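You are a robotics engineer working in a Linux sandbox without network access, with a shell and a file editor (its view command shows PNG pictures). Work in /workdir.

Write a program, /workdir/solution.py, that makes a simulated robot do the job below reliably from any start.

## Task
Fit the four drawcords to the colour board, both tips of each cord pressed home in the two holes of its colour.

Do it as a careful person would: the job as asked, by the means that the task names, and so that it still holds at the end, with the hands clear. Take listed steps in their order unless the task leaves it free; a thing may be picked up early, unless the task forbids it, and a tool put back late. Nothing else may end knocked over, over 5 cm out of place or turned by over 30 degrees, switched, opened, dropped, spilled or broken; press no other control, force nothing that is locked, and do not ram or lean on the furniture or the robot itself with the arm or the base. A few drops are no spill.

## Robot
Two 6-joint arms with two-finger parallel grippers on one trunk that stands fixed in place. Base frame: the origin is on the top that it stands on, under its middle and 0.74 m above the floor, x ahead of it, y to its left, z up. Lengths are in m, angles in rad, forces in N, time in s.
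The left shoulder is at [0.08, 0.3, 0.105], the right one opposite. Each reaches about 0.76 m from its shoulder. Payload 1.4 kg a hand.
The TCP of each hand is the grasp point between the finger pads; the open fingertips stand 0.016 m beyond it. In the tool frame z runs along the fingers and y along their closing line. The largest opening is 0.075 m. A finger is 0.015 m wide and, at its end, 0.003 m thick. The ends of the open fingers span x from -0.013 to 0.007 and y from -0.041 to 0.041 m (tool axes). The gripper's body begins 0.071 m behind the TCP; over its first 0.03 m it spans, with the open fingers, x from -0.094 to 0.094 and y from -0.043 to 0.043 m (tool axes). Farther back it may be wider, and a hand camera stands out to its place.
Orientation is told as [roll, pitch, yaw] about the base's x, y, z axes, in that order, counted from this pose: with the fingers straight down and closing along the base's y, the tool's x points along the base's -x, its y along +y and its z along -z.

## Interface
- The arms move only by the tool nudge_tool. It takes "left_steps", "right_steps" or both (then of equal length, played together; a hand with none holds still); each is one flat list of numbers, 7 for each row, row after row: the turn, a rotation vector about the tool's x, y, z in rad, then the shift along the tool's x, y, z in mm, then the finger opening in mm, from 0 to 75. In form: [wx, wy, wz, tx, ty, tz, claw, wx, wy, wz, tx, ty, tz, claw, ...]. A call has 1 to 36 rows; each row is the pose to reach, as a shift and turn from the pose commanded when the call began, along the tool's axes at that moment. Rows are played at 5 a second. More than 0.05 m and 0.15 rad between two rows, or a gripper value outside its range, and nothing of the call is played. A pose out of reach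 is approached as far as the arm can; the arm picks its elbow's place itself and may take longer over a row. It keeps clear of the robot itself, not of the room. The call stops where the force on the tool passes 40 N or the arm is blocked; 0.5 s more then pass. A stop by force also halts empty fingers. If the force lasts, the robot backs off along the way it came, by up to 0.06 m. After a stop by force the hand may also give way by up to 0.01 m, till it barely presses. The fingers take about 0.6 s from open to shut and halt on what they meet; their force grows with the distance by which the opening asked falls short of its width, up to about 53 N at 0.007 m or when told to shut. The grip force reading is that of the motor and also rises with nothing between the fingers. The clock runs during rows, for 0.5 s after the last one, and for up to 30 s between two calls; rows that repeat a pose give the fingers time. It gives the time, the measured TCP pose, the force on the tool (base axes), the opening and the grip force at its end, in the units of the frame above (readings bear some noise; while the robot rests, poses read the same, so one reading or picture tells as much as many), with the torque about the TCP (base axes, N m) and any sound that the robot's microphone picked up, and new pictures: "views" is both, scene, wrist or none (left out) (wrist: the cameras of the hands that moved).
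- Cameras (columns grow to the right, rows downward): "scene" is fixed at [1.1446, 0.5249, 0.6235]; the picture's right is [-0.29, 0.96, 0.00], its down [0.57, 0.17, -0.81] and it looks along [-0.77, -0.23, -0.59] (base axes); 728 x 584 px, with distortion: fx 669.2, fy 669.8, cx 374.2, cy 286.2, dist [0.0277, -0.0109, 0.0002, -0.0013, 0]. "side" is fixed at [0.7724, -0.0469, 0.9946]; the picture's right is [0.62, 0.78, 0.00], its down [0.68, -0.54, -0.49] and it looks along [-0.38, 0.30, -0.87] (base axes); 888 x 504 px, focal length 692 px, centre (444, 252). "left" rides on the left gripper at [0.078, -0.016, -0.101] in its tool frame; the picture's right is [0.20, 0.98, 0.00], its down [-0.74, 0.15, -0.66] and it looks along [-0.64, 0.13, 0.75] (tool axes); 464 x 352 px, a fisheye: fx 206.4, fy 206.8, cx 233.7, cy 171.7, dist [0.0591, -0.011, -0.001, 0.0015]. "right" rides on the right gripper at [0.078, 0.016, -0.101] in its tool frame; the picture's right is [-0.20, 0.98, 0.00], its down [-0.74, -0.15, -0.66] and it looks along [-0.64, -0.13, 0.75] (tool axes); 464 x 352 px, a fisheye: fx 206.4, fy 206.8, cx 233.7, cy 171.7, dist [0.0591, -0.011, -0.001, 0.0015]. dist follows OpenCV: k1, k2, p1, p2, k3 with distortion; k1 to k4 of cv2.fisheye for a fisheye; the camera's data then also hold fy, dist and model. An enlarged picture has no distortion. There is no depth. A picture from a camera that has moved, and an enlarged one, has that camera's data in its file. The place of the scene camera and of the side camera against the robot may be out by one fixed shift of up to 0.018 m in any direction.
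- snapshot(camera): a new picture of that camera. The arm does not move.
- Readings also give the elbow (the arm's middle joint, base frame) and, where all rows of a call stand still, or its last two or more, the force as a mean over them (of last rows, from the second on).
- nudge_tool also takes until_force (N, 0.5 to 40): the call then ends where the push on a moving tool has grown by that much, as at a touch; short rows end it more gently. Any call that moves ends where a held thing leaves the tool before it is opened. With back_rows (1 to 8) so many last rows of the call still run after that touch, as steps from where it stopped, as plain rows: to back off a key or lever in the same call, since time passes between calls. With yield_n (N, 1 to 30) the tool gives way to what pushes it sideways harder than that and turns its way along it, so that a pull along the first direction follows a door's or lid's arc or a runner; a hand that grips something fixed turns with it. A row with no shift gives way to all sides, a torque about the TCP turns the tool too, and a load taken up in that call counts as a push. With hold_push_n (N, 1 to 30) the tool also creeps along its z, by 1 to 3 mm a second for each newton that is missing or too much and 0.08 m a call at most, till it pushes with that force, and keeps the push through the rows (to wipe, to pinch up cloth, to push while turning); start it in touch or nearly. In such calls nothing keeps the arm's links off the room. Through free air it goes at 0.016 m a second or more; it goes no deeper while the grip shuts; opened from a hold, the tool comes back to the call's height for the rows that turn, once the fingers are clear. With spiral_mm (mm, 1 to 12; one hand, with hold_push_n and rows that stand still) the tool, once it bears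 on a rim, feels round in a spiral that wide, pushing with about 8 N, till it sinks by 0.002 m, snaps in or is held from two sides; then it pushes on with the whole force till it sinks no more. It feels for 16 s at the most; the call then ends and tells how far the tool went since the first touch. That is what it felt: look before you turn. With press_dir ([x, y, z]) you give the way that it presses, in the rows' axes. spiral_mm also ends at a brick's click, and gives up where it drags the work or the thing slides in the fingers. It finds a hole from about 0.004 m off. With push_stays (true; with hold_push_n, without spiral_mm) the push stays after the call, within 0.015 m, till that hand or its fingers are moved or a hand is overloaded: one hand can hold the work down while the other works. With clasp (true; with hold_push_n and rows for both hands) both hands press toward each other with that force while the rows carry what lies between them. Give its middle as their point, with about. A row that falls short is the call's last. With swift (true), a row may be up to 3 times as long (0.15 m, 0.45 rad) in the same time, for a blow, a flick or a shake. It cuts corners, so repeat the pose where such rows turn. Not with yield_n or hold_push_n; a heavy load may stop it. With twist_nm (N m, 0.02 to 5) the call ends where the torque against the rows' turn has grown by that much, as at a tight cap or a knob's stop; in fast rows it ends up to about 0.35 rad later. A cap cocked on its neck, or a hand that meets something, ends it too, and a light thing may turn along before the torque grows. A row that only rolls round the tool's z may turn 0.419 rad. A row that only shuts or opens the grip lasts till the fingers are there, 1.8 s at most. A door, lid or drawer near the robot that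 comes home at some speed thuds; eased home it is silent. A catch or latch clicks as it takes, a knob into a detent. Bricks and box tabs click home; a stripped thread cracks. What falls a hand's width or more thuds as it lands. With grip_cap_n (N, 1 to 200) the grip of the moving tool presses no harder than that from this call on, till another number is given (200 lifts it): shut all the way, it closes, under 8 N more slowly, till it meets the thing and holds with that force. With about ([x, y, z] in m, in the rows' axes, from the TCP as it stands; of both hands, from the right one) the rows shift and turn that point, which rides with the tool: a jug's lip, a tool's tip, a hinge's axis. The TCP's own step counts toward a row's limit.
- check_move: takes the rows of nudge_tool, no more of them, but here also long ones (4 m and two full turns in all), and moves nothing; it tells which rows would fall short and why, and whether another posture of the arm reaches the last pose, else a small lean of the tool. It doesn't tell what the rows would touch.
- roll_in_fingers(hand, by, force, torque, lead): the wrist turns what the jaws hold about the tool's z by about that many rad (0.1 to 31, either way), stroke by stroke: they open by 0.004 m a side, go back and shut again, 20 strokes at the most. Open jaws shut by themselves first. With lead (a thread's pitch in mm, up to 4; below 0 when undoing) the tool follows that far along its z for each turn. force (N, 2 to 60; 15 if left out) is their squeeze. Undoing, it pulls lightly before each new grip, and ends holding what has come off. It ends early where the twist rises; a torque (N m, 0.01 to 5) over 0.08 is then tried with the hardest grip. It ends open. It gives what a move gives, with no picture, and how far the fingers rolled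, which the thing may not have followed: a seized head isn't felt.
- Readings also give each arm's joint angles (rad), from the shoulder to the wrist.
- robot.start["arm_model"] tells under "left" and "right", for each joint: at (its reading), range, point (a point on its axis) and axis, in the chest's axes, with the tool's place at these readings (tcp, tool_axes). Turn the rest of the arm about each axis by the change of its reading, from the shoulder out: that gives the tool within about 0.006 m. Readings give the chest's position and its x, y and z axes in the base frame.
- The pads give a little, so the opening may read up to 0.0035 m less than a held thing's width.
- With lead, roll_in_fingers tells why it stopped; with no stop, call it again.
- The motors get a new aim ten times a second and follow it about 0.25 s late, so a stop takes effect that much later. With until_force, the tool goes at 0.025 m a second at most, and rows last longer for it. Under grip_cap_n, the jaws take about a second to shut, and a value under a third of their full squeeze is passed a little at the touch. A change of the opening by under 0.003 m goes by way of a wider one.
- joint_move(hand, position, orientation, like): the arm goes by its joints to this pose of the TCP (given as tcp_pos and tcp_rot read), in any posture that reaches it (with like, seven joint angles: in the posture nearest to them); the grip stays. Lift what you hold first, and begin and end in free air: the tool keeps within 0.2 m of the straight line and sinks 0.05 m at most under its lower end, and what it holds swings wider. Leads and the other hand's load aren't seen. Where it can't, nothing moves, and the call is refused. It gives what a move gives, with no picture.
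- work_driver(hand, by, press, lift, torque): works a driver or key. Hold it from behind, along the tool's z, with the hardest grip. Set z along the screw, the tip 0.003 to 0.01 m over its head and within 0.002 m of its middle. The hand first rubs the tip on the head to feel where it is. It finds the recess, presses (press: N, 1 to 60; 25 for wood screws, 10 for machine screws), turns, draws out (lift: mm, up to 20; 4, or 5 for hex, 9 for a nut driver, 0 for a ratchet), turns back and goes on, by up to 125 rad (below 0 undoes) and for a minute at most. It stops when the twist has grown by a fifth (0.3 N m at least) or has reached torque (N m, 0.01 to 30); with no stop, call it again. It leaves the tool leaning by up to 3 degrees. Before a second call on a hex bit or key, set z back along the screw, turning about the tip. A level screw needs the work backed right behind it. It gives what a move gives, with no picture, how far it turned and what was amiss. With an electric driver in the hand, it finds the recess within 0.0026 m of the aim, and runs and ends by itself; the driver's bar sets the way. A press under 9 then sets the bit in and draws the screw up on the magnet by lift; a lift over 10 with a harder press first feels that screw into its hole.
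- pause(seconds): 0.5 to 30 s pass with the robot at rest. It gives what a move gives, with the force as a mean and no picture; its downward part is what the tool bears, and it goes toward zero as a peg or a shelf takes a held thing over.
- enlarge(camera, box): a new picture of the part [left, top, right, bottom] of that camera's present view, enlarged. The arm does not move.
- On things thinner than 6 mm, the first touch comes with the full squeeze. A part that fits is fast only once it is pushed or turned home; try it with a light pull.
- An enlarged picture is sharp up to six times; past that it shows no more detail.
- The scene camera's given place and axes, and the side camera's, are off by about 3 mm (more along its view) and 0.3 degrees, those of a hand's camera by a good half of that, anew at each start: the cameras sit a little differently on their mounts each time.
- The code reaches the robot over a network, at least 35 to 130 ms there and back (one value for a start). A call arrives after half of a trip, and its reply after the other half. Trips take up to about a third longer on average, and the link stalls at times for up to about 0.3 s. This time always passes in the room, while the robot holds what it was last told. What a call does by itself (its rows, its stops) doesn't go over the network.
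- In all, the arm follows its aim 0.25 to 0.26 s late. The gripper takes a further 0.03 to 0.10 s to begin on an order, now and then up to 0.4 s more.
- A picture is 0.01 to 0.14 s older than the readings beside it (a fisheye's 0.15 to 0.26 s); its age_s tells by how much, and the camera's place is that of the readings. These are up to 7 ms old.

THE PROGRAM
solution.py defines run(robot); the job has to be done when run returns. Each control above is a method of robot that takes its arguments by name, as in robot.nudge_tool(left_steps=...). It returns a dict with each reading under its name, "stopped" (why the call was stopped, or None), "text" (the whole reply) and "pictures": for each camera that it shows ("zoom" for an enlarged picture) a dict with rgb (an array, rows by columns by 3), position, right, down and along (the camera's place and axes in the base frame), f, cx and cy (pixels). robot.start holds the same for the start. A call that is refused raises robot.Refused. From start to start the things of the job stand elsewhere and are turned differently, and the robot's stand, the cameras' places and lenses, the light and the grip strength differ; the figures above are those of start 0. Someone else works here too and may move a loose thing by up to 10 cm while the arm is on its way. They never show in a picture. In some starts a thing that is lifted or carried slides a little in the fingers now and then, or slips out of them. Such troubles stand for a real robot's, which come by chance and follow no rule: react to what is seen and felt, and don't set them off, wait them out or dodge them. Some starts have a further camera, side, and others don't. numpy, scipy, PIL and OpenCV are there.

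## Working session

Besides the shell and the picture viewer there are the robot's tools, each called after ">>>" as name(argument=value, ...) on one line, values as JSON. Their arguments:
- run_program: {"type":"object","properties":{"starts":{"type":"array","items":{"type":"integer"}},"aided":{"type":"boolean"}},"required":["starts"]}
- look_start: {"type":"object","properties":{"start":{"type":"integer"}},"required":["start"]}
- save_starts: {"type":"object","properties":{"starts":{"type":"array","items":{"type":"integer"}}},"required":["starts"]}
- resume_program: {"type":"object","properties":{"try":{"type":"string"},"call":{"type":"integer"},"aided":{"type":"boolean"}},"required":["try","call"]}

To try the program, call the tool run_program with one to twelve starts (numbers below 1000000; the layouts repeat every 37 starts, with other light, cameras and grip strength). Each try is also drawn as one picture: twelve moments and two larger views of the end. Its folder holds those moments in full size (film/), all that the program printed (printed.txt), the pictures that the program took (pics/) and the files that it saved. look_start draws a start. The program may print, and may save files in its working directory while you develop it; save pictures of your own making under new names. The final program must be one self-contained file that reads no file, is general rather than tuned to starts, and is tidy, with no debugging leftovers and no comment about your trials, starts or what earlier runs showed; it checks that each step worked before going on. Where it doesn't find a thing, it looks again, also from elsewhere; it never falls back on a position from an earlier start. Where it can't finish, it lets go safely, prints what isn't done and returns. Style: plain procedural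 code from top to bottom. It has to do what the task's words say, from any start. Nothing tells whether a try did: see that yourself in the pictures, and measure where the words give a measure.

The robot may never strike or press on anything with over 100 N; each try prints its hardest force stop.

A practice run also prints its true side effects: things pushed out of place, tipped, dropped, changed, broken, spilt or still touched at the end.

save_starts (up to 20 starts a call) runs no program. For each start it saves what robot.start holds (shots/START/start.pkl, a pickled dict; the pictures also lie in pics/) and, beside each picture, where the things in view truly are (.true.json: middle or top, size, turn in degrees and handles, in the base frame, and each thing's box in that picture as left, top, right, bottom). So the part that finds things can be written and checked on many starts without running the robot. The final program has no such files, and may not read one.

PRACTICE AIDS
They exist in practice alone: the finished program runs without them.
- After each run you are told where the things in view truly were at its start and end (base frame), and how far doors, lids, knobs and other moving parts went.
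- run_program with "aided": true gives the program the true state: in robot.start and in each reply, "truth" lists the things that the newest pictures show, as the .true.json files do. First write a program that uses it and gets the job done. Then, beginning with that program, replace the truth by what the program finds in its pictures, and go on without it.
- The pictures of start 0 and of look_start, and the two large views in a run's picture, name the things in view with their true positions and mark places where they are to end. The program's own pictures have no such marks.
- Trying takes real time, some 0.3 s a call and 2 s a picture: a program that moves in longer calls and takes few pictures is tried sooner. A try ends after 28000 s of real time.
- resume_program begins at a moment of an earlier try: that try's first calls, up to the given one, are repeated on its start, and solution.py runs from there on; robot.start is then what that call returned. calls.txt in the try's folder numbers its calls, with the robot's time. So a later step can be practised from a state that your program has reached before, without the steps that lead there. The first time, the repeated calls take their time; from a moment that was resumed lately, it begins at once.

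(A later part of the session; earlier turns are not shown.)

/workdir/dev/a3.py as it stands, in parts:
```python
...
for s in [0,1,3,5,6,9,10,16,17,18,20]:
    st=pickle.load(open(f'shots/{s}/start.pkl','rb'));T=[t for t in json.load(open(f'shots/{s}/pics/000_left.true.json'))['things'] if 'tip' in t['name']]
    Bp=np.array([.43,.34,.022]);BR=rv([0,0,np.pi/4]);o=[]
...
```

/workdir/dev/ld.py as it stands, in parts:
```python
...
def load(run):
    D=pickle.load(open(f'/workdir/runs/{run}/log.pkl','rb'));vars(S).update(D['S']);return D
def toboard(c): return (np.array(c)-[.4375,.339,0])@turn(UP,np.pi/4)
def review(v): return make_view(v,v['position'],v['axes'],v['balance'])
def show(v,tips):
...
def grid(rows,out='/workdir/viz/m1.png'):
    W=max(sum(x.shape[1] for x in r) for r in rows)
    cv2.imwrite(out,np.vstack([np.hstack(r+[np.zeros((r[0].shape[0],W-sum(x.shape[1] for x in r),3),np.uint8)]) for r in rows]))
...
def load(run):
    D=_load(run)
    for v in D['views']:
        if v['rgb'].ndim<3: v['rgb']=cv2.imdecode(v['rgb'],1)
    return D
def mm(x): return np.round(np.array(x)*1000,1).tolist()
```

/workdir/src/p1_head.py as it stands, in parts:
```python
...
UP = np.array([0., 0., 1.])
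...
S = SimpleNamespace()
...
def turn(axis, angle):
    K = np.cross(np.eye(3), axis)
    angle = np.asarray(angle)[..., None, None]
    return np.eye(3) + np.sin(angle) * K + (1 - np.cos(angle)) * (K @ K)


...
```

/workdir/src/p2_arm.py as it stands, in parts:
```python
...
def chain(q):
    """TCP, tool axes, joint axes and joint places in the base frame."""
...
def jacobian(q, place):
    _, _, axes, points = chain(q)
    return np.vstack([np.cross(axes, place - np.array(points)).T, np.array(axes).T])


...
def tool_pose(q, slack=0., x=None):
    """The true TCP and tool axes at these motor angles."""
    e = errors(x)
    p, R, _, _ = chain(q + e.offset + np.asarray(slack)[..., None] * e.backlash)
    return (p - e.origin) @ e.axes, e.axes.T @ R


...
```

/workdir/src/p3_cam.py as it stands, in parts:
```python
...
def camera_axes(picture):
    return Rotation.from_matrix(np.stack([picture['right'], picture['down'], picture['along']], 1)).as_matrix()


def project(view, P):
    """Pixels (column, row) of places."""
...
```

View /workdir/start0/pics/000_scene.png

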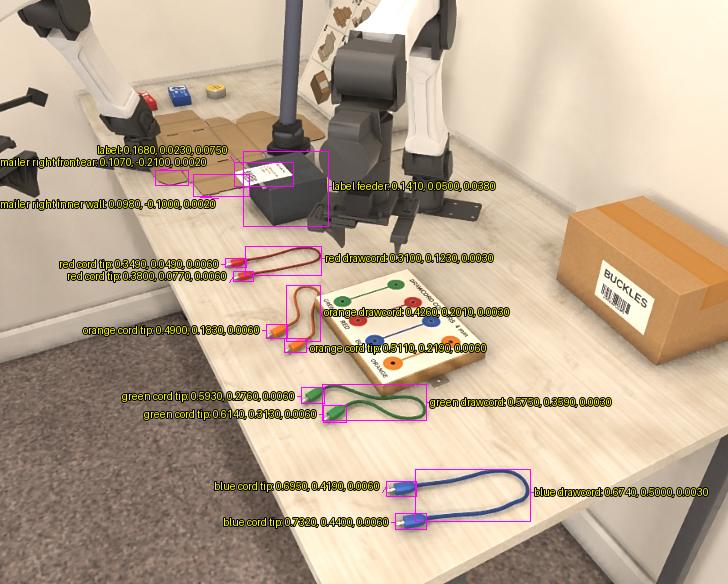

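```bash
cd /workdir; ls runs runs/017_start0 | head -60; wc -l runs/017_start0/trace.txt; grep -v "stops so far\|^   !" runs/017_start0/trace.txt | cut -c1-210 | sed -n 1,150p
```

```text
runs:
003_start0
004_start1
005_start0
006_start0
007_start0
008_start0
009_start0
010_start0
011_start0
012_start0
012_start17
012_start27
013_start0
013_start24
013_start34
013_start36
014_start0
015_start0
016_start0
017_start0

runs/017_start0:
calls.txt
film
film.png
fits0.jpg
fits1.jpg
fits2.jpg
fits3.jpg
fits4.jpg
fits5.jpg
fits6.jpg
fits7.jpg
fits8.jpg
fits9.jpg
log.pkl
pics
printed.txt
shots0.jpg
shots1.jpg
shots2.jpg
shots3.jpg
solution.py
trace.txt
2571 runs/017_start0/trace.txt
[24 37s] survey 9 [1.2 3.9 1.2 1.3 1.1 2.  2.2 2.4 1.8] [-0.5, 3.0, -14.6, -77.1, -9.6, 81.9, 27.3, -3.5, 0.7, 1.4, 2.5, -5.4, 0.0, 0.9, -1.9, -4.0, 0.3, -0.7, -3.5]
[30 41s] chart [392, 450, 343, 490] [0, 0, 0, 0]
[30 41s] rough 4 o[-35, -138, 6] az-74 tilt87 w[0.1] r[0.85] | o[-75, -148, 6] az-77 tilt90 w[0.1] r[0.83]
[32 41s] examine 2 o[-34, -138, 6] az-75 tilt90 w[0.17 0.12] r[0.9  0.86] | o[-75, -148, 6] az-75 tilt90 w[0.17 0.13] r[0.9  0.85]
[32 41s] grip 40 0.08 [ 0.19 -0.74 -0.64]
[37 47s] again 1 o[-74, -148, 6] az-74 tilt91 w[0.17 0.11 0.2 ] r[0.9  0.86 0.8 ] sh[-0.1, 0.1, -0.2]
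[39 51s] down [0.3, -2.6, 0.5] F [-1.1, 0.3, 3.2] open 0.0245
[40 52s] shut [-0.3, -3.1, 0.1] F [-1.9, 0.3, 1.7] open 0.0108
[47 63s] hanging 1 o[89, -9, 133] az136 tilt26 w[0.13 0.   0.31] r[0.91 0.   0.92]
[54 75s] touch 0.4 [1.1, -0.9, 7.7]
[59 77s] in hand 1 o[65, -32, 44] az-155 tilt3 w[0.1  0.03 0.05] r[0.66 0.29 0.2 ] | was [-1.8, 0.0, 16.2] 40 now [-2.2, -0.3, 15.8] 40 0
[59 77s] seating 6 [ 0.54  0.31 -0.78] 0.16
[63 82s] aim [-0.3, -0.1, 3.6] F [1.4, -0.2, 0.8]
[64 84s] press 5 [0.3, 1.1, -4.6] F [-1.6, 0.3, 7.4]
[65 87s] press 12 [-3.4, -0.7, -11.2] F [0.1, 0.4, 12.7]
[74 92s] examine 0 
[80 102s] examine 0 
[84 107s] chart [390, 424, 343, 0] [0, 0, 0, 0]
[84 107s] rough 2 o[90, -11, 28] az125 tilt89 w[0.13] r[0.72] | o[-10, 18, 35] az149 tilt129 w[0.3] r[0.75]
[86 107s] examine 1 o[91, -14, 31] az110 tilt63 w[0.06 0.15] r[0.61 0.89]
[86 107s] grip -71 0.56 [ 0.23 -0.07 -0.97]
[92 116s] again 1 o[90, -15, 31] az104 tilt65 w[0.07 0.   0.11] r[0.56 0.   0.94] sh[-0.0, -0.0, 0.0]
[94 119s] down [0.9, 1.6, 6.1] F [3.4, 0.8, 1.8] open 0.0237
[95 121s] shut [1.9, 1.5, 6.2] F [4.2, 0.4, 1.5] open 0.0
[102 126s] examine 0 
[108 134s] examine 0 
[112 140s] chart [390, 446, 343, 0] [0, 0, 0, 0]
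[112 140s] rough 1 o[114, -31, 16] az-60 tilt160 w[0.16] r[0.82]
[114 140s] examine 2 o[115, -31, 14] az55 tilt38 w[0.26 0.18] r[0.98 0.88] | o[107, -48, 43] az142 tilt17 w[0.51 0.17] r[0.13 0.65]
[118 145s] chart [390, 430, 343, 0] [0, 0, 0, 0]
[118 145s] rough 4 b[279, -138, 6] az-107 tilt88 w[0.12] r[0.9] | b[239, -127, 7] az-111 tilt84 w[0.12] r[0.9]
[120 145s] examine 2 b[279, -138, 6] az-107 tilt90 w[0.11 0.1 ] r[0.94 0.82] | b[239, -126, 6] az-107 tilt90 w[0.1  0.12] r[0.93 0.81]
[120 145s] shift by 0.002 [284.4, 0.3, 14.7] [ 0.77 -0.04 -0.64] to [48.6, 180.2, 14.7] 59 cost 0.58 0.86
[123 156s] down [-0.1, -0.1, 2.4] F [0.4, -0.8, 2.4] open 0.0241
[124 158s] shut [0.5, 0.1, 2.4] F [-1.1, -0.8, 1.6] open 0.0001
[132 168s] chart [390, 456, 335, 0] [0, 0, 0, 0]
[132 168s] rough 4 b[281, -140, 7] az-109 tilt82 w[0.12] r[0.92] | b[232, -124, 7] az-110 tilt86 w[0.12] r[0.88]
[134 168s] examine 2 b[281, -140, 6] az-105 tilt90 w[0.11 0.09] r[0.93 0.82] | b[232, -123, 6] az-108 tilt90 w[0.1  0.12] r[0.93 0.8 ]
[134 168s] shift by 0.002 [293.3, -0.3, 14.7] [ 0.69 -0.34 -0.64] to [-27.4, 195.2, 14.7] 76 cost 0.58 0.78
[137 178s] down [1.7, -0.2, 6.8] F [0.0, -0.1, 1.8] open 0.0237
[138 180s] shut [2.1, -0.9, 5.7] F [-2.2, -1.6, 0.8] open 0.0
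[145 188s] chart [390, 436, 342, 0] [0, 0, 0, 0]
[145 188s] rough 4 b[285, -131, 7] az-110 tilt86 w[0.12] r[0.91] | b[234, -117, 6] az-112 tilt88 w[0.13] r[0.9]
[147 188s] examine 2 b[285, -130, 6] az-108 tilt90 w[0.11 0.1 ] r[0.94 0.82] | b[235, -116, 6] az-111 tilt90 w[0.09 0.13] r[0.94 0.81]
[147 188s] shift by 0.002 [300.4, 8.0, 14.7] [ 0.57 -0.51 -0.64] to [10.9, 140.7, 14.7] 94 cost 0.76 0.96
[150 200s] down [1.6, -0.2, 3.1] F [-1.2, -1.5, 1.1] open 0.0239
[151 201s] shut [2.0, 0.6, 1.9] F [-3.5, -1.8, 0.9] open 0.0004
[159 212s] chart [393, 462, 341, 0] [0, 0, 0, 0]
[159 212s] rough 4 b[284, -135, 7] az-111 tilt82 w[0.12] r[0.92] | b[230, -109, 7] az-110 tilt85 w[0.12] r[0.9]
[161 212s] examine 2 b[284, -134, 6] az-106 tilt90 w[0.11 0.11] r[0.93 0.81] | b[230, -109, 6] az-108 tilt90 w[0.1  0.12] r[0.92 0.8 ]
[161 212s] shift by 0.002 [271.3, 5.0, 14.7] [ 0.75  0.17 -0.64] to [101.5, 133.2, 14.7] 37 cost 0.76 1.14
[164 222s] down [-0.1, -1.7, 0.9] F [-2.6, -0.8, 2.9] open 0.024
[165 224s] shut [-0.0, -1.1, 1.1] F [-2.1, -1.9, 2.3] open 0.0
[173 235s] chart [476, 521, 383, 0] [1, 1, 1, 0]
[173 235s] rough 4 g[64, -155, 6] az-75 tilt89 w[0.14] r[0.78] | g[64, -154, 7] az-71 tilt94 w[0.17] r[0.79]
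[175 235s] examine 2 g[105, -144, 6] az-75 tilt90 w[0.16 0.14] r[0.87 0.85] | g[65, -155, 6] az-76 tilt90 w[0.16 0.14] r[0.87 0.83]
[175 235s] shift by 0.006 [62.6, -147.2, 16.9] [ 0.11 -0.41 -0.91] to [97.1, 137.3, 16.9] 59 cost 0.05 0.22
[180 242s] again 1 g[64, -154, 5] az-75 tilt90 w[0.15 0.   0.1 ] r[0.87 0.   0.83] sh[-5.7, 2.3, -5.6]
[182 246s] down [3.1, -0.6, 6.8] F [0.3, -0.4, 1.8] open 0.0238
[183 248s] shut [2.6, -0.4, 5.0] F [0.3, -0.6, 3.1] open 0.0106
[195 268s] chart [437, 440, 355, 0] [0, 0, 0, 0]
[195 268s] rough 4 b[281, -140, 7] az-111 tilt83 w[0.11] r[0.91] | b[173, -67, 6] az-146 tilt90 w[0.14] r[0.9]
[197 268s] examine 1 b[281, -139, 6] az-107 tilt89 w[0.1  0.11] r[0.93 0.81]
[197 268s] shift by 0.002 [250.7, -7.5, 14.7] [ 0.71  0.29 -0.64] to [135.5, 176.4, 14.7] 29 cost 0.84 1.41
[204 287s] chart [434, 493, 354, 0] [0, 0, 0, 0]
[204 287s] rough 4 b[281, -140, 7] az-111 tilt83 w[0.11] r[0.91] | b[173, -67, 6] az-147 tilt89 w[0.13] r[0.9]
[206 287s] examine 1 b[281, -139, 6] az-107 tilt89 w[0.1  0.11] r[0.93 0.81]
[206 287s] shift by 0.002 [199.7, -45.5, 15.3] [ 0.67  0.24 -0.71] to [81.0, 108.9, 15.3] 26 cost 0.81 1.42
[209 299s] down [0.5, -0.7, 7.0] F [-2.8, 0.1, 1.2] open 0.0246
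[210 301s] shut [0.6, -0.8, 2.6] F [-4.8, -0.2, 0.3] open 0.0015
[222 323s] chart [417, 438, 398, 0] [0, 0, 0, 0]
[222 323s] rough 3 b[171, 44, 7] az-85 tilt99 w[0.16] r[0.8] | b[170, 43, 7] az-92 tilt93 w[0.18] r[0.78]
[224 323s] examine 1 b[171, 43, 6] az-92 tilt90 w[0.15 0.14] r[0.86 0.78]
[224 323s] grip 40 0.07 [-0.03 -0.77 -0.64]
[230 330s] again 1 b[171, 43, 6] az-91 tilt91 w[0.14 0.11 0.27] r[0.87 0.77 0.71] sh[0.4, -0.2, -0.1]
[232 333s] down [-0.2, -1.3, 0.5] F [-1.9, -1.4, 2.0] open 0.0235
[233 335s] shut [0.6, -2.0, 0.7] F [2.4, 0.6, 2.7] open 0.011
[240 347s] hanging 1 b[28, 0, 72] az-86 tilt25 w[0.1  0.05 0.14] r[0.91 0.35 0.47]
[247 360s] touch 2.8 [-0.8, -2.2, 9.2]
[252 362s] in hand 1 b[16, -31, 45] az103 tilt1 w[0.09 0.07 0.08] r[0.66 0.42 0.08] | was [-1.4, 0.0, 14.7] 40 now [-0.5, -0.3, 15.2] 37 -0
[252 362s] seating 4 [ 0.55  0.26 -0.79] 0.06
[257 368s] aim [-0.5, -0.4, 1.3] F [2.5, -1.2, -0.8]
[258 370s] press 5 [-0.2, 0.5, -5.6] F [2.8, -1.8, 6.6]
[259 372s] press 12 [-0.4, 1.3, -10.7] F [-0.6, 0.1, 10.7]
[268 377s] examine 0 
[274 387s] examine 0 
[278 392s] chart [431, 440, 0, 0] [0, 0, 0, 0]
[278 392s] rough 1 b[46, -52, 28] az-63 tilt89 w[0.15] r[0.62]
[280 392s] examine 1 b[47, -54, 29] az-62 tilt86 w[0.12 0.14] r[0.46 0.78]
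[285 396s] examine 2 b[47, -54, 29] az-62 tilt86 w[0.13 0.15 0.15] r[0.46 0.78 0.66] | b[39, -43, 29] az134 tilt89 w[0.21 0.34 0.16] r[0.43 0.62 0.48]
[289 400s] chart [435, 440, 0, 0] [0, 0, 0, 0]
[289 400s] rough 4 r[-227, -145, 6] az-93 tilt88 w[0.1] r[0.84] | r[-269, -143, 6] az-94 tilt88 w[0.12] r[0.87]
[291 400s] examine 2 r[-226, -145, 6] az-92 tilt90 w[0.13 0.11] r[0.93 0.86] | r[-268, -144, 6] az-92 tilt90 w[0.12 0.13] r[0.93 0.87]
[291 400s] grip 40 0.14 [-0.02 -0.77 -0.64]
[296 406s] again 1 r[-226, -145, 6] az-90 tilt92 w[0.13 0.11 0.14] r[0.92 0.87 0.8 ] sh[-0.8, -1.0, 0.1]
[298 410s] down [0.4, -2.9, 0.9] F [-0.9, 1.7, 4.0] open 0.0237
[299 412s] shut [-0.8, -3.7, 1.2] F [0.4, 1.4, 3.5] open 0.0106
[306 422s] hanging 1 r[-35, 25, 76] az-88 tilt17 w[0.09 0.04 0.03] r[0.92 0.34 0.37]
[313 434s] touch -0.4 [-2.3, -1.5, 10.5]
[318 436s] in hand 1 r[-35, -29, 43] az30 tilt2 w[0.07 0.09 0.06] r[0.67 0.59 0.2 ] | was [-2.3, 0.0, 15.8] 42 now [-1.5, -0.4, 16.4] 38 0
[318 436s] seating 2 [ 0.58  0.21 -0.78] 0.04
[324 443s] aim [0.2, 0.2, 2.4] F [2.9, -1.4, -0.5]
[325 445s] press 5 [-0.0, 0.8, -4.0] F [0.0, -0.1, 5.9]
[326 447s] press 12 [-1.1, 1.0, -11.0] F [0.6, -1.2, 10.5]
[335 453s] examine 1 r[-23, 19, 37] az-6 tilt25 w[0.08 0.07 0.02] r[0.76 0.43 0.42]
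[340 460s] examine 1 r[-25, 19, 39] az170 tilt146 w[0.08 0.23 0.25 0.2 ] r[0.54 0.61 0.46 0.69]
[340 460s] grip -120 0.65 [-0.36 -0.53 -0.77]
[345 469s] again 1 r[-25, 19, 39] az178 tilt147 w[0.3  0.21 0.1 ] r[0.79 0.41 0.47] sh[0.2, 0.0, -0.0]
[347 473s] down [-0.1, -0.4, 2.9] F [1.1, -0.8, 2.6] open 0.0234
[348 474s] shut [-1.9, -0.5, 2.6] F [0.0, 0.9, 2.3] open 0.0
[356 480s] examine 1 r[30, -7, 30] az-19 tilt77 w[0.14 0.05 0.03] r[0.57 0.58 0.19]
[356 480s] grip 32 0.75 [ 0.67 -0.23 -0.71]
[361 489s] again 1 r[30, -7, 30] az-17 tilt74 w[0.12 0.03 0.13] r[0.44 0.47 0.6 ] sh[0.1, 0.2, 0.0]
[363 493s] down [3.8, -2.6, 2.8] F [-1.2, 0.0, 4.5] open 0.0237
[364 495s] shut [4.2, -2.7, 1.3] F [-0.6, 0.9, 4.8] open 0.0032
[371 500s] examine 1 r[47, -13, 28] az-13 tilt89 w[0.15 0.08 0.35] r[0.68 0.72 0.72]
[371 500s] grip 39 0.76 [ 0.75 -0.17 -0.64]
[376 506s] again 1 r[47, -13, 28] az-12 tilt90 w[0.16 0.07 0.08] r[0.69 0.59 0.62] sh[-0.0, 0.1, -0.1]
[378 510s] down [2.1, -3.4, 2.8] F [-0.4, 0.4, 4.3] open 0.0238
[379 512s] shut [2.5, -3.2, 1.4] F [-0.7, -1.2, 2.8] open 0.011
[384 527s] touch -3.0 [3.4, -2.2, 7.0]
[390 530s] in hand 1 r[-26, 19, 50] az52 tilt7 w[0.13 0.16 0.14] r[0.39 0.12 0.58] | was [-3.4, 0.0, 18.8] 39 now [-1.4, -0.5, 18.7] 34 -1
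[390 530s] seating 3 [ 0.5   0.23 -0.83] 0.07
[398 540s] aim [8.8, -8.5, 9.3] F [5.8, -2.2, 0.7]
[399 542s] press 5 [6.3, -11.1, -0.3] F [3.1, -4.9, 7.2]
[405 552s] touch 0.1 [2.2, -2.2, 6.3]
[411 554s] in hand 1 r[-28, 20, 44] az40 tilt7 w[0.13 0.07 0.11] r[0.38 0.12 0.59] | was [-2.2, -0.5, 19.8] 34 now [-1.3, -0.4, 19.1] 27 -1
[411 554s] seating 3 [ 0.4   0.23 -0.89] 0.1
[419 564s] aim [6.2, -3.2, 5.8] F [1.8, -2.8, -0.9]
[420 566s] press 5 [3.5, -5.1, -0.3] F [3.3, -2.3, 10.5]
[426 574s] aim [6.1, -3.8, 5.7] F [2.7, 0.5, 0.1]
[427 576s] press 5 [3.8, -5.8, 0.3] F [1.3, -2.9, 9.6]
[433 583s] aim [6.3, -2.3, 4.1] F [2.3, -0.7, -2.9]
[434 585s] press 5 [4.7, -3.6, -0.6] F [3.8, -2.5, 9.3]
[440 592s] aim [5.2, -3.0, 4.9] F [3.9, 0.3, 0.7]
[441 594s] press 5 [4.2, -4.1, 0.1] F [3.1, -5.0, 7.6]
[447 601s] aim [4.7, -3.9, 6.6] F [3.5, 0.2, -2.2]
[448 603s] press 5 [1.5, -6.3, -0.5] F [3.1, -5.0, 7.6]
[454 610s] aim [4.0, -5.2, 6.0] F [1.9, -0.5, 0.1]
[455 612s] press 5 [1.7, -7.4, -0.2] F [1.3, -3.9, 8.5]
[461 620s] aim [5.6, -3.4, 6.4] F [0.8, 1.1, 1.1]
[462 622s] press 5 [3.4, -4.2, -0.2] F [3.1, -4.1, 9.8]
[468 631s] touch -0.4 [3.1, -1.4, 9.3]
[474 634s] in hand 1 r[-31, 22, 43] az51 tilt9 w[0.1  0.03 0.18] r[0.41 0.08 0.55] | was [-2.1, -0.4, 20.8] 27 now [-0.9, -0.5, 20.4] 19 -1
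[474 634s] seating 3 [ 0.28  0.16 -0.94] 0.1
[482 644s] aim [6.0, -4.5, 5.7] F [3.3, -0.5, 0.7]
[483 646s] press 5 [4.1, -4.3, -1.1] F [4.0, -2.7, 9.4]
[489 653s] aim [7.7, -0.7, 4.6] F [1.6, 1.8, 0.9]
[490 655s] press 5 [3.6, 1.9, -0.7] F [0.1, -0.3, 9.6]
[496 662s] aim [4.7, 3.1, 5.0] F [2.0, -3.1, -0.8]
```

```bash
cd /workdir; cat runs/017_start0/printed.txt | head -30; grep -n "^   !" runs/017_start0/trace.txt | grep -v "None \['stops so far[^']*'\]$" | cut -c1-420 | head -40; sed -n 190,202p runs/017_start0/calls.txt | cut -c1-200
```

```text
Not done: 1 of the green cord's tips are not in the board.
Not done: 2 of the red cord's tips are not in the board.
Not done: 2 of the blue cord's tips are not in the board.
Not done: 1 of the orange cord's tips are not in the board.
calls 3640 pictures 2164 cpu 841 side [0, 6]
15:   ! 65 86.6 None ['heard: snap']
66:   ! 198 279.1 stopped in row 23 (left hand): the arm was blocked; the commanded pose is now the measured one ['stops so far: 1', 'stopped in row 23 (left hand): the arm was blocked; the commanded pose is now the measured one']
118:   ! 259 372.1 None ['heard: snap', 'stops so far: 1']
166:   ! 326 447.3 None ['heard: snap', 'stops so far: 1']
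208:   ! 381 520.8 stopped in row 36 (left hand): the force on the tool passed its limit at 477 N (the readings are from after the stop); the commanded pose is now the measured one ['stops so far: 2, the hardest at 477 N', 'stopped in row 36 (left hand): the force on the tool passed its limit at 477 N (the readings are from after the stop); the commanded pose is now the measured one']
389:   ! 540 723.3 None ['left hand out of reach, approached as far as the arm can: row 3 (row 3: joint 4 at its end (1 is at the shoulder); short by 0.023 m and 0.052 rad)', 'stops so far: 2, the hardest at 477 N']
391:   ! 546 730.8 None ['heard: pop, pop', 'stops so far: 2, the hardest at 477 N']
412:   ! 590 770.5 None ["left hand out of reach, approached as far as the arm can: row 17 (row 17: the arm would meet the robot's body; short by 0.003 m and 0.017 rad)", 'the left forearm leant on something, up to 20 N', 'stops so far: 2, the hardest at 477 N']
705:   ! 1021 1298.6 None ['heard: snap', 'stops so far: 2, the hardest at 477 N']
1507:   ! 2266 2732.1 None ['heard: pop', 'stops so far: 2, the hardest at 477 N']
1603:   ! 2357 2848.1 None ['heard: snap', 'stops so far: 2, the hardest at 477 N']
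1979:   ! 2825 3440.1 None ['the left forearm leant on something, up to 16 N', 'stops so far: 2, the hardest at 477 N']
1980:   ! 2826 3441.7 None ['the left forearm leant on something, up to 26 N', 'stops so far: 2, the hardest at 477 N']
1982:   ! 2827 3443.3 None ['the left forearm leant on something, up to 26 N', 'stops so far: 2, the hardest at 477 N']
1984:   ! 2828 3444.7 None ['the left forearm leant on something, up to 25 N', 'stops so far: 2, the hardest at 477 N']
1985:   ! 2829 3446.2 None ['the left forearm leant on something, up to 7 N', 'stops so far: 2, the hardest at 477 N']
1986:   ! 2830 3448.4 None ['the left forearm leant on something, up to 6 N', 'stops so far: 2, the hardest at 477 N']
2004:   ! 2858 3483.2 stopped in row 3 (left hand): the arm was blocked (forearm on something outside); the commanded pose is now the measured one ['the left forearm leant on something, up to 29 N', 'stops so far: 3, the hardest at 477 N', 'stopped in row 3 (left hand): the arm was blocked (forearm on something outside); the commanded pose is now the measured one']
2005:   ! 2859 3484.6 stopped in row 4 (left hand): the arm was blocked (forearm on something outside); the commanded pose is now the measured one ['the left forearm leant on something, up to 24 N', 'stops so far: 4, the hardest at 477 N', 'stopped in row 4 (left hand): the arm was blocked (forearm on something outside); the commanded pose is now the measured one']
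2007:   ! 2860 3486.2 None ['the left forearm leant on something, up to 6 N', 'stops so far: 4, the hardest at 477 N']
2009:   ! 2861 3487.4 None ['the left forearm leant on something, up to 6 N', 'stops so far: 4, the hardest at 477 N']
2010:   ! 2862 3489.0 None ['the left forearm leant on something, up to 6 N', 'stops so far: 4, the hardest at 477 N']
2011:   ! 2863 3491.0 None ['the left forearm leant on something, up to 5 N', 'stops so far: 4, the hardest at 477 N']
2190:   ! 3157 3827.5 None ['the left forearm leant on something, up to 16 N', 'stops so far: 4, the hardest at 477 N']
2191:   ! 3158 3829.1 None ['the left forearm leant on something, up to 24 N', 'stops so far: 4, the hardest at 477 N']
2193:   ! 3159 3830.7 None ['the left forearm leant on something, up to 24 N', 'stops so far: 4, the hardest at 477 N']
2195:   ! 3160 3832.1 None ['the left forearm leant on something, up to 23 N', 'stops so far: 4, the hardest at 477 N']
2196:   ! 3161 3833.7 None ['the left forearm leant on something, up to 6 N', 'stops so far: 4, the hardest at 477 N']
2197:   ! 3162 3835.7 None ['the left forearm leant on something, up to 5 N', 'stops so far: 4, the hardest at 477 N']
2210:   ! 3178 3855.4 None ['the left forearm leant on something, up to 7 N', 'stops so far: 4, the hardest at 477 N']
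2211:   ! 3179 3857.0 None ['the left forearm leant on something, up to 21 N', 'stops so far: 4, the hardest at 477 N']
2213:   ! 3180 3858.6 None ['the left forearm leant on something, up to 19 N', 'stops so far: 4, the hardest at 477 N']
2215:   ! 3181 3859.8 None ['the left forearm leant on something, up to 18 N', 'stops so far: 4, the hardest at 477 N']
2216:   ! 3182 3861.3 None ['the left forearm leant on something, up to 7 N', 'stops so far: 4, the hardest at 477 N']
190 265.5 s enlarge
191 265.6 s enlarge
192 268.5 s nudge_tool
193 268.6 s snapshot
194 268.7 s snapshot
195 268.9 s snapshot
196 269.9 s enlarge
197 270.0 s enlarge
198 279.1 s nudge_tool
199 284.4 s nudge_tool
200 285.2 s joint_move
201 285.2 s snapshot
202 285.4 s snapshot
```

```bash
cd /workdir; cat > /tmp/a.py <<'E'
exec(open('/workdir/dev/ld.py').read())
D=load('017_start0')
for l in D['log']:
    if 190<=l['n']<=203:
        p,R=tool_pose(l['q']);p0,R0=tool_pose(l['q0']);pc,Rc=tool_pose(l['c'])
        print(l['n'],l['t'],'from',mm(p0),'to',mm(p),np.round(R[:,2],2),'F',l['F'],'q',l['q'],'c',l['c'])
print(S.range, S.point, S.axis)
E
python3 /tmp/a.py; ls runs/017_start0/pics | head -5;  ls runs/017_start0/pics | wc -l; ls runs/017_start0/pics | grep -E "^(19[0-9]|20[0-9])_" | grep png
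```

```text
192 268.5 from [96.6, 139.4, 76.1] to [-98.4, 82.5, 226.5] [ 0.31 -0.26 -0.91] F [-0.3, 0.6, -2.7] q [-0.096 -0.145  1.567  1.388  1.576 -0.084] c [-0.0848 -0.158   1.5599  1.4008  1.5861 -0.0795]
198 279.1 from [-98.4, 82.5, 226.5] to [242.6, -1.8, 22.1] [ 0.67  0.32 -0.68] F [3.7, 0.9, 0.0] q [-0.211  1.288  0.323  1.094  2.257  0.648] c [-0.211  1.288  0.323  1.094  2.257  0.648]
199 284.4 from [242.6, -1.8, 22.1] to [-102.9, 82.2, 218.6] [ 0.32 -0.26 -0.91] F [-0.7, -0.8, -3.1] q [-0.08  -0.173  1.625  1.353  1.585 -0.079] c [-0.0835 -0.1613  1.5582  1.3821  1.5734 -0.0872]
203 286.8 from [-107.2, 86.5, 206.9] to [-105.3, 84.2, 212.4] [ 0.3  -0.25 -0.92] F [-1.7, 0.5, -3.3] q [-0.08  -0.173  1.646  1.353  1.585 -0.079] c [-0.08  -0.173  1.625  1.353  1.585 -0.079]
[[-1.5831  2.0194]
 [-0.5859  2.0395]
 [ 0.2349  2.5543]
 [-1.5159  1.5159]
 [ 0.2849  2.8567]
 [-2.0395  2.0395]] [[0.0599 0.2999 0.0641]
 [0.0799 0.2999 0.105 ]
 [0.192  0.2998 0.344 ]
 [0.4436 0.2999 0.3621]
 [0.4831 0.2999 0.2881]
 [0.4437 0.2999 0.2528]] [[ 0.  0. -1.]
 [-0.  1.  0.]
 [-0.  1.  0.]
 [-0.  1.  0.]
 [ 1.  0. -0.]
 [-0.  0.  1.]]
000_left.json
000_left.png
000_right.json
000_right.png
000_scene.json
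4336
195_scene.png
196_side.png
198_left.png
199_zoom.png
200_zoom.png
202_left.png
203_zoom.png
204_zoom.png
205_zoom.png
```

```bash
cd /workdir; cat > /tmp/a.py <<'E'
exec(open('/workdir/dev/ld.py').read())
D=load('017_start0')
for l in D['log']:
    if 377<=l['n']<=386 or 536<=l['n']<=547:
        p,R=tool_pose(l['q']);p0,R0=tool_pose(l['q0']);pc,Rc=tool_pose(l['c'])
        print(l['n'],l['t'],'to',mm(p),np.round(R[:,2],2),np.round(R[:,0],2),'F',l['F'],'q',l['q'],'c',l['c'], 'cond', np.linalg.svd(jacobian(l['q'],chain(l['q'])[0]))[1][-1].round(3))
print(S.at)
E
python3 /tmp/a.py; grep -v "stops so far\|^   !" runs/017_start0/trace.txt | cut -c1-200 | sed -n 150,215p
```

```text
377 508.8 to [30.9, -8.0, 49.7] [ 0.74 -0.17 -0.65] [-0.63  0.15 -0.76] F [0.5, -1.0, 1.9] q [-0.002  0.187  2.135  0.12   1.991  0.295] c [-0.0061  0.2054  2.1443  0.1054  1.9819  0.2842] cond 0.157
378 510.2 to [33.1, -13.4, 40.1] [ 0.75 -0.19 -0.63] [-0.61  0.14 -0.78] F [-0.4, 0.4, 4.3] q [0.002 0.213 2.164 0.037 1.986 0.29 ] c [0.0043 0.2418 2.1809 0.0309 1.9827 0.2841] cond 0.158
379 511.8 to [33.5, -13.3, 38.7] [ 0.76 -0.19 -0.63] [-0.61  0.14 -0.78] F [-0.7, -1.2, 2.8] q [0.002 0.216 2.169 0.026 1.988 0.288] c [0.0043 0.2418 2.1809 0.0309 1.9827 0.2841] cond 0.158
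380 513.1 to [31.4, -9.4, 64.4] [ 0.75 -0.18 -0.64] [-0.62  0.15 -0.77] F [1.1, -0.2, 0.8] q [0.    0.161 2.107 0.164 1.991 0.29 ] c [-0.0058  0.148   2.0936  0.1589  1.9828  0.2842] cond 0.156
381 520.8 to [-32.5, 51.0, 82.8] [ 0.58  0.29 -0.76] [0.43 0.68 0.59] F [0.8, -0.4, 0.8] q [ 0.271  0.271  1.965  0.949  2.283 -1.3  ] c [ 0.271  0.271  1.965  0.949  2.283 -1.3  ] cond 0.132
382 523.7 to [-35.8, 15.9, 64.7] [ 0.58  0.29 -0.76] [0.71 0.28 0.65] F [2.8, 3.6, 1.9] q [ 0.337  0.351  1.946  0.948  2.283 -1.698] c [ 0.355   0.3325  1.9921  0.9232  2.2464 -1.6669] cond 0.132
383 524.9 to [-36.0, 15.9, 63.5] [ 0.58  0.29 -0.76] [0.71 0.29 0.65] F [4.3, 0.8, 0.2] q [ 0.337  0.349  1.953  0.937  2.281 -1.696] c [ 0.3562  0.3088  2.0023  0.9042  2.2444 -1.6509] cond 0.132
384 527.3 to [-37.8, 13.4, 53.5] [ 0.58  0.26 -0.77] [0.7  0.33 0.63] F [3.4, -2.2, 7.0] q [ 0.34   0.347  1.991  0.864  2.264 -1.682] c [ 0.3576  0.3591  2.0535  0.8248  2.1692 -1.6429] cond 0.134
385 528.9 to [-37.3, 14.2, 65.4] [ 0.57  0.29 -0.77] [0.71 0.3  0.64] F [0.8, 1.1, -2.4] q [ 0.34   0.349  1.939  0.955  2.272 -1.689] c [ 0.3571  0.305   1.9762  0.9314  2.2429 -1.6477] cond 0.133
386 530.1 to [-37.3, 14.2, 65.4] [ 0.57  0.29 -0.77] [0.71 0.3  0.64] F [1.9, 1.4, 1.7] q [ 0.34   0.349  1.939  0.955  2.272 -1.689] c [ 0.3571  0.305   1.9762  0.9314  2.2429 -1.6477] cond 0.133
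540 723.3 to [-11.2, -49.0, 156.4] [ 0.32  0.16 -0.94] [0.83 0.43 0.35] F [-5.8, 2.2, -3.6] q [ 0.25   0.538  1.127  1.536  1.937 -1.721] c [ 0.25   0.538  1.127  1.536  1.937 -1.721] cond 0.087
546 730.8 to [-102.4, 81.2, 229.8] [ 0.33 -0.29 -0.9 ] [-0.7   0.57 -0.44] F [1.4, -1.0, 0.9] q [-0.087 -0.178  1.588  1.368  1.573 -0.072] c [-0.0898 -0.183   1.5864  1.3631  1.5639 -0.0604] cond 0.129
[0.     0.4388 1.3004 1.4024 1.5708 0.    ]
[496 662s] aim [4.7, 3.1, 5.0] F [2.0, -3.1, -0.8]
[497 664s] press 5 [1.9, 4.1, -0.9] F [2.3, -6.3, 9.1]
[503 671s] aim [1.7, 3.8, 3.0] F [2.2, 1.5, 1.2]
[504 673s] press 5 [-0.9, 3.6, -1.0] F [2.6, -3.9, 9.1]
[510 680s] aim [-1.2, -0.2, 6.4] F [1.5, 2.4, 1.2]
[511 682s] press 5 [-3.7, 1.1, -1.0] F [2.5, -1.7, 11.0]
[517 689s] aim [-0.0, -3.5, 6.9] F [-0.1, -0.7, -1.0]
[518 691s] press 5 [-2.0, -1.7, -0.6] F [2.8, -1.6, 10.2]
[524 698s] aim [2.2, -1.3, 3.7] F [-0.8, -1.3, -0.6]
[525 700s] press 5 [0.9, -1.9, -0.7] F [0.8, -2.6, 10.1]
[528 704s] stand up [-0.    0.03 -1.  ] [ 0.3   0.17 -0.94] 0.02
[539 720s] examine 0 
[545 724s] examine 0 
[549 731s] chart [425, 0, 0, 0] [0, 0, 0, 0]
[549 731s] rough 3 r[-109, 232, 11] az-95 tilt119 w[0.14] r[0.72] | r[-167, 96, 8] az-18 tilt78 w[0.22] r[0.92]
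[552 731s] examine 0 
[557 737s] examine 1 r[-173, 268, 21] az45 tilt8 w[0.13 0.   0.38] r[0.78 0.   0.  ]
[562 742s] examine 2 r[-111, 283, 92] az-52 tilt60 w[0.   0.21 0.   0.19] r[0.   0.48 0.   0.72] | r[-106, 272, 72] az-144 tilt22 w[0.53 0.06 0.03 0.08] r[0.   0.61 0.27 0.91]
[562 742s] grip 36 0.28 [ 0.14  0.22 -0.97]
[567 748s] again 1 r[-112, 276, 83] az135 tilt9 w[0.13 0.02 0.82] r[0.94 0.   0.  ] sh[-1.4, -3.2, 0.9]
[569 748s] examine 0 
[574 752s] examine 0 
[578 759s] chart [429, 0, 0, 0] [0, 0, 0, 0]
[578 759s] rough 2 r[-177, 104, 7] az-23 tilt86 w[0.22] r[0.9] | r[-429, 300, 8] az-35 tilt68 w[0.17] r[0.69]
[581 759s] examine 0 
[586 764s] examine 0 
[589 764s] examine 0 
[595 771s] examine 0 
[599 776s] chart [397, 0, 0, 0] [0, 0, 0, 0]
[599 776s] rough 1 r[-208, 109, 6] az-76 tilt87 w[0.25] r[0.61]
[602 776s] examine 0 
[607 781s] examine 0 
[611 785s] chart [481, 0, 0, 0] [0, 0, 0, 0]
[611 785s] rough 0 
[613 792s] rough 1 r[-7, 34, 28] az114 tilt90 w[0.16] r[0.61]
[617 792s] examine 0 
[622 800s] examine 1 r[30, 96, 13] az106 tilt44 w[0.36 0.1  0.13 0.07] r[0.03 0.76 0.68 0.96]
[622 800s] grip 43 0.73 [ 0.  0. -1.]
[627 810s] again 1 r[21, 90, 20] az99 tilt51 w[0.82 0.3  0.75] r[0.26 0.92 0.61] sh[-0.5, -0.1, 0.0]
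[631 810s] examine 1 r[21, 78, 39] az5 tilt22 w[0.12 0.07 0.07] r[0.96 0.87 0.9 ]
[631 810s] grip 23 0.23 [ 0.55  0.36 -0.75]
[637 822s] again 1 r[29, 61, 37] az12 tilt22 w[0.16 0.55 0.58] r[0.   0.   0.71] sh[0.1, 0.0, 0.0]
[641 822s] examine 1 r[28, 69, 36] az77 tilt33 w[0.23 0.45 0.22] r[0.  0.  0.8]
[646 830s] examine 0 
[650 837s] chart [435, 0, 0, 0] [0, 0, 0, 0]
[650 837s] rough 1 r[-169, 109, 8] az-17 tilt72 w[0.24] r[0.91]
[653 837s] examine 0 
[658 842s] examine 1 r[-115, 80, 9] az58 tilt64 w[0.53 0.05 0.04] r[0.37 0.78 0.21]
[663 847s] examine 0 
[667 854s] chart [397, 0, 0, 0] [0, 0, 0, 0]
[667 854s] rough 1 r[-287, -12, 8] az2 tilt71 w[0.15] r[0.84]
[670 854s] examine 0 
[675 859s] examine 1 r[-238, -47, 12] az50 tilt46 w[0.17 0.2  0.21] r[0.91 0.92 0.61]
[675 859s] grip 35 0.59 [ 0.02  0.24 -0.97]
[680 866s] again 1 r[-249, -49, 12] az49 tilt44 w[0.51 0.   0.4 ] r[0.08 0.   0.94] sh[-0.4, 0.7, 0.5]
[682 866s] examine 0 
[687 872s] examine 1 r[-66, 77, 28] az-168 tilt86 w[0.06 0.06 0.27] r[0.87 0.49 0.93]
[687 872s] grip -61 0.26 [-0.38 -0.24 -0.89]
[692 878s] again 1 r[-50, 86, 27] az-152 tilt81 w[0.35 0.23 0.27] r[0.36 0.3  0.13] sh[0.0, 0.3, 0.0]
[696 878s] examine 1 r[-23, 59, 32] az-56 tilt76 w[0.41 0.29 0.03] r[0.25 0.55 0.06]
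[701 885s] examine 0 
[705 891s] chart [428, 0, 0, 0] [0, 0, 0, 0]
[705 891s] rough 2 r[-93, 45, 29] az145 tilt84 w[0.14] r[0.9] | r[-80, 34, 28] az-49 tilt89 w[0.23] r[0.65]
[709 891s] examine 0 
[714 898s] examine 0 
[718 905s] chart [398, 0, 0, 0] [0, 0, 0, 0]
```

View /workdir/runs/017_start0/fits0.jpg

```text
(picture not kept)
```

```bash
cd /workdir; nproc; free -g | head -2; for d in runs/012_* runs/013_* runs/014* runs/015* runs/016* runs/017*; do echo $d $(stat -c '%w | %y' $d/solution.py | cut -c12-19,49-58) $(stat -c %y $d/printed.txt | cut -c12-19) $(wc -l < $d/calls.txt) $(tail -1 $d/calls.txt) $(ls $d/pics | wc -l) $(ls -tr --time-style=full-iso -l $d/pics | sed -n '2p;$p' | awk '{print $7}' | cut -c1-8); done; python3 -c "import mujoco" ; python3 -c "import numba"; which gcc cc g++; df -h /workdir | tail -1
```

```text
2
               total        used        free      shared  buff/cache   available
Mem:               3           0           3           0           0           3
runs/012_start0 13:01:06 08:26:18. 08:28:41 136 136 231.3 s enlarge 0
runs/012_start17 13:01:06 08:26:18. 08:28:45 139 139 241.5 s enlarge 0
runs/012_start27 13:01:06 08:26:19. 08:28:47 139 139 242.4 s enlarge 0
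runs/013_start0 13:01:06 08:43:06. 08:43:56 26 26 35.8 s snapshot 0
runs/013_start24 13:01:06 08:43:11. 08:43:59 26 26 35.4 s snapshot 0
runs/013_start34 13:01:06 08:43:11. 08:44:00 26 26 35.3 s snapshot 0
runs/013_start36 13:01:06 08:43:12. 08:44:01 26 26 37.6 s snapshot 0
runs/014_start0 13:18:18 13:18:18. 13:22:27 196 196 180.7 s enlarge 252 00:00:00 00:00:00
runs/015_start0 13:30:29 13:30:29. 13:32:50 118 118 106.7 s enlarge 172 00:00:00 00:00:00
runs/016_start0 13:34:21 13:34:21. 13:35:28 80 80 67.8 s nudge_tool 118 00:00:00 00:00:00
runs/017_start0 13:46:19 13:46:19. 16:40:20 3640 3640 4415.9 s enlarge 4336 00:00:00 00:00:00
/dev/vda        252G  3.0G   79G   4% /ls: cannot access 'runs/012_start0/pics': No such file or directory
ls: cannot access 'runs/012_start0/pics': No such file or directory
ls: cannot access 'runs/012_start17/pics': No such file or directory
ls: cannot access 'runs/012_start17/pics': No such file or directory
ls: cannot access 'runs/012_start27/pics': No such file or directory
ls: cannot access 'runs/012_start27/pics': No such file or directory
ls: cannot access 'runs/013_start0/pics': No such file or directory
ls: cannot access 'runs/013_start0/pics': No such file or directory
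ls: cannot access 'runs/013_start24/pics': No such file or directory
ls: cannot access 'runs/013_start24/pics': No such file or directory
ls: cannot access 'runs/013_start34/pics': No such file or directory
ls: cannot access 'runs/013_start34/pics': No such file or directory
ls: cannot access 'runs/013_start36/pics': No such file or directory
ls: cannot access 'runs/013_start36/pics': No such file or directory
Traceback (most recent call last):
  File "<string>", line 1, in <module>
    import numba
ModuleNotFoundError: No module named 'numba'
which: no gcc in (/usr/local/sbin:/usr/local/bin:/usr/sbin:/usr/bin:/sbin:/bin)
which: no cc in (/usr/local/sbin:/usr/local/bin:/usr/sbin:/usr/bin:/sbin:/bin)
which: no g++ in (/usr/local/sbin:/usr/local/bin:/usr/sbin:/usr/bin:/sbin:/bin)
```

```bash
cd /workdir; cat > /tmp/a.py <<'E'
exec(open('/workdir/dev/ld.py').read())
import json
ims=[]
for s in sorted(int(x) for x in os.listdir('shots')):
    st=pickle.load(open(f'shots/{s}/start.pkl','rb'))
    pic=st['pictures']['scene']
    v=dict(pic,position=toboard(pic['position']),axes=turn(UP,np.pi/4).T@camera_axes(pic))
    X,Y=np.meshgrid(np.arange(-.36,.36,.0016),np.arange(.12,-.25,-.0016))
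    u=project(v,np.stack([X,Y,X*0+.003],-1)).astype(np.float32)
    im=cv2.remap(pic['rgb'],u[...,0],u[...,1],cv2.INTER_LINEAR)[:,:,::-1].copy()
    cv2.putText(im,str(s)+(' S' if 'side' in st['pictures'] else ''),(5,20),0,.6,(0,0,0),2)
    ims.append(im)
ims=ims[:36]
grid([ims[i:i+4] for i in range(0,len(ims),4)])
print(len(ims))
E
python3 /tmp/a.py
```

```text
36
```

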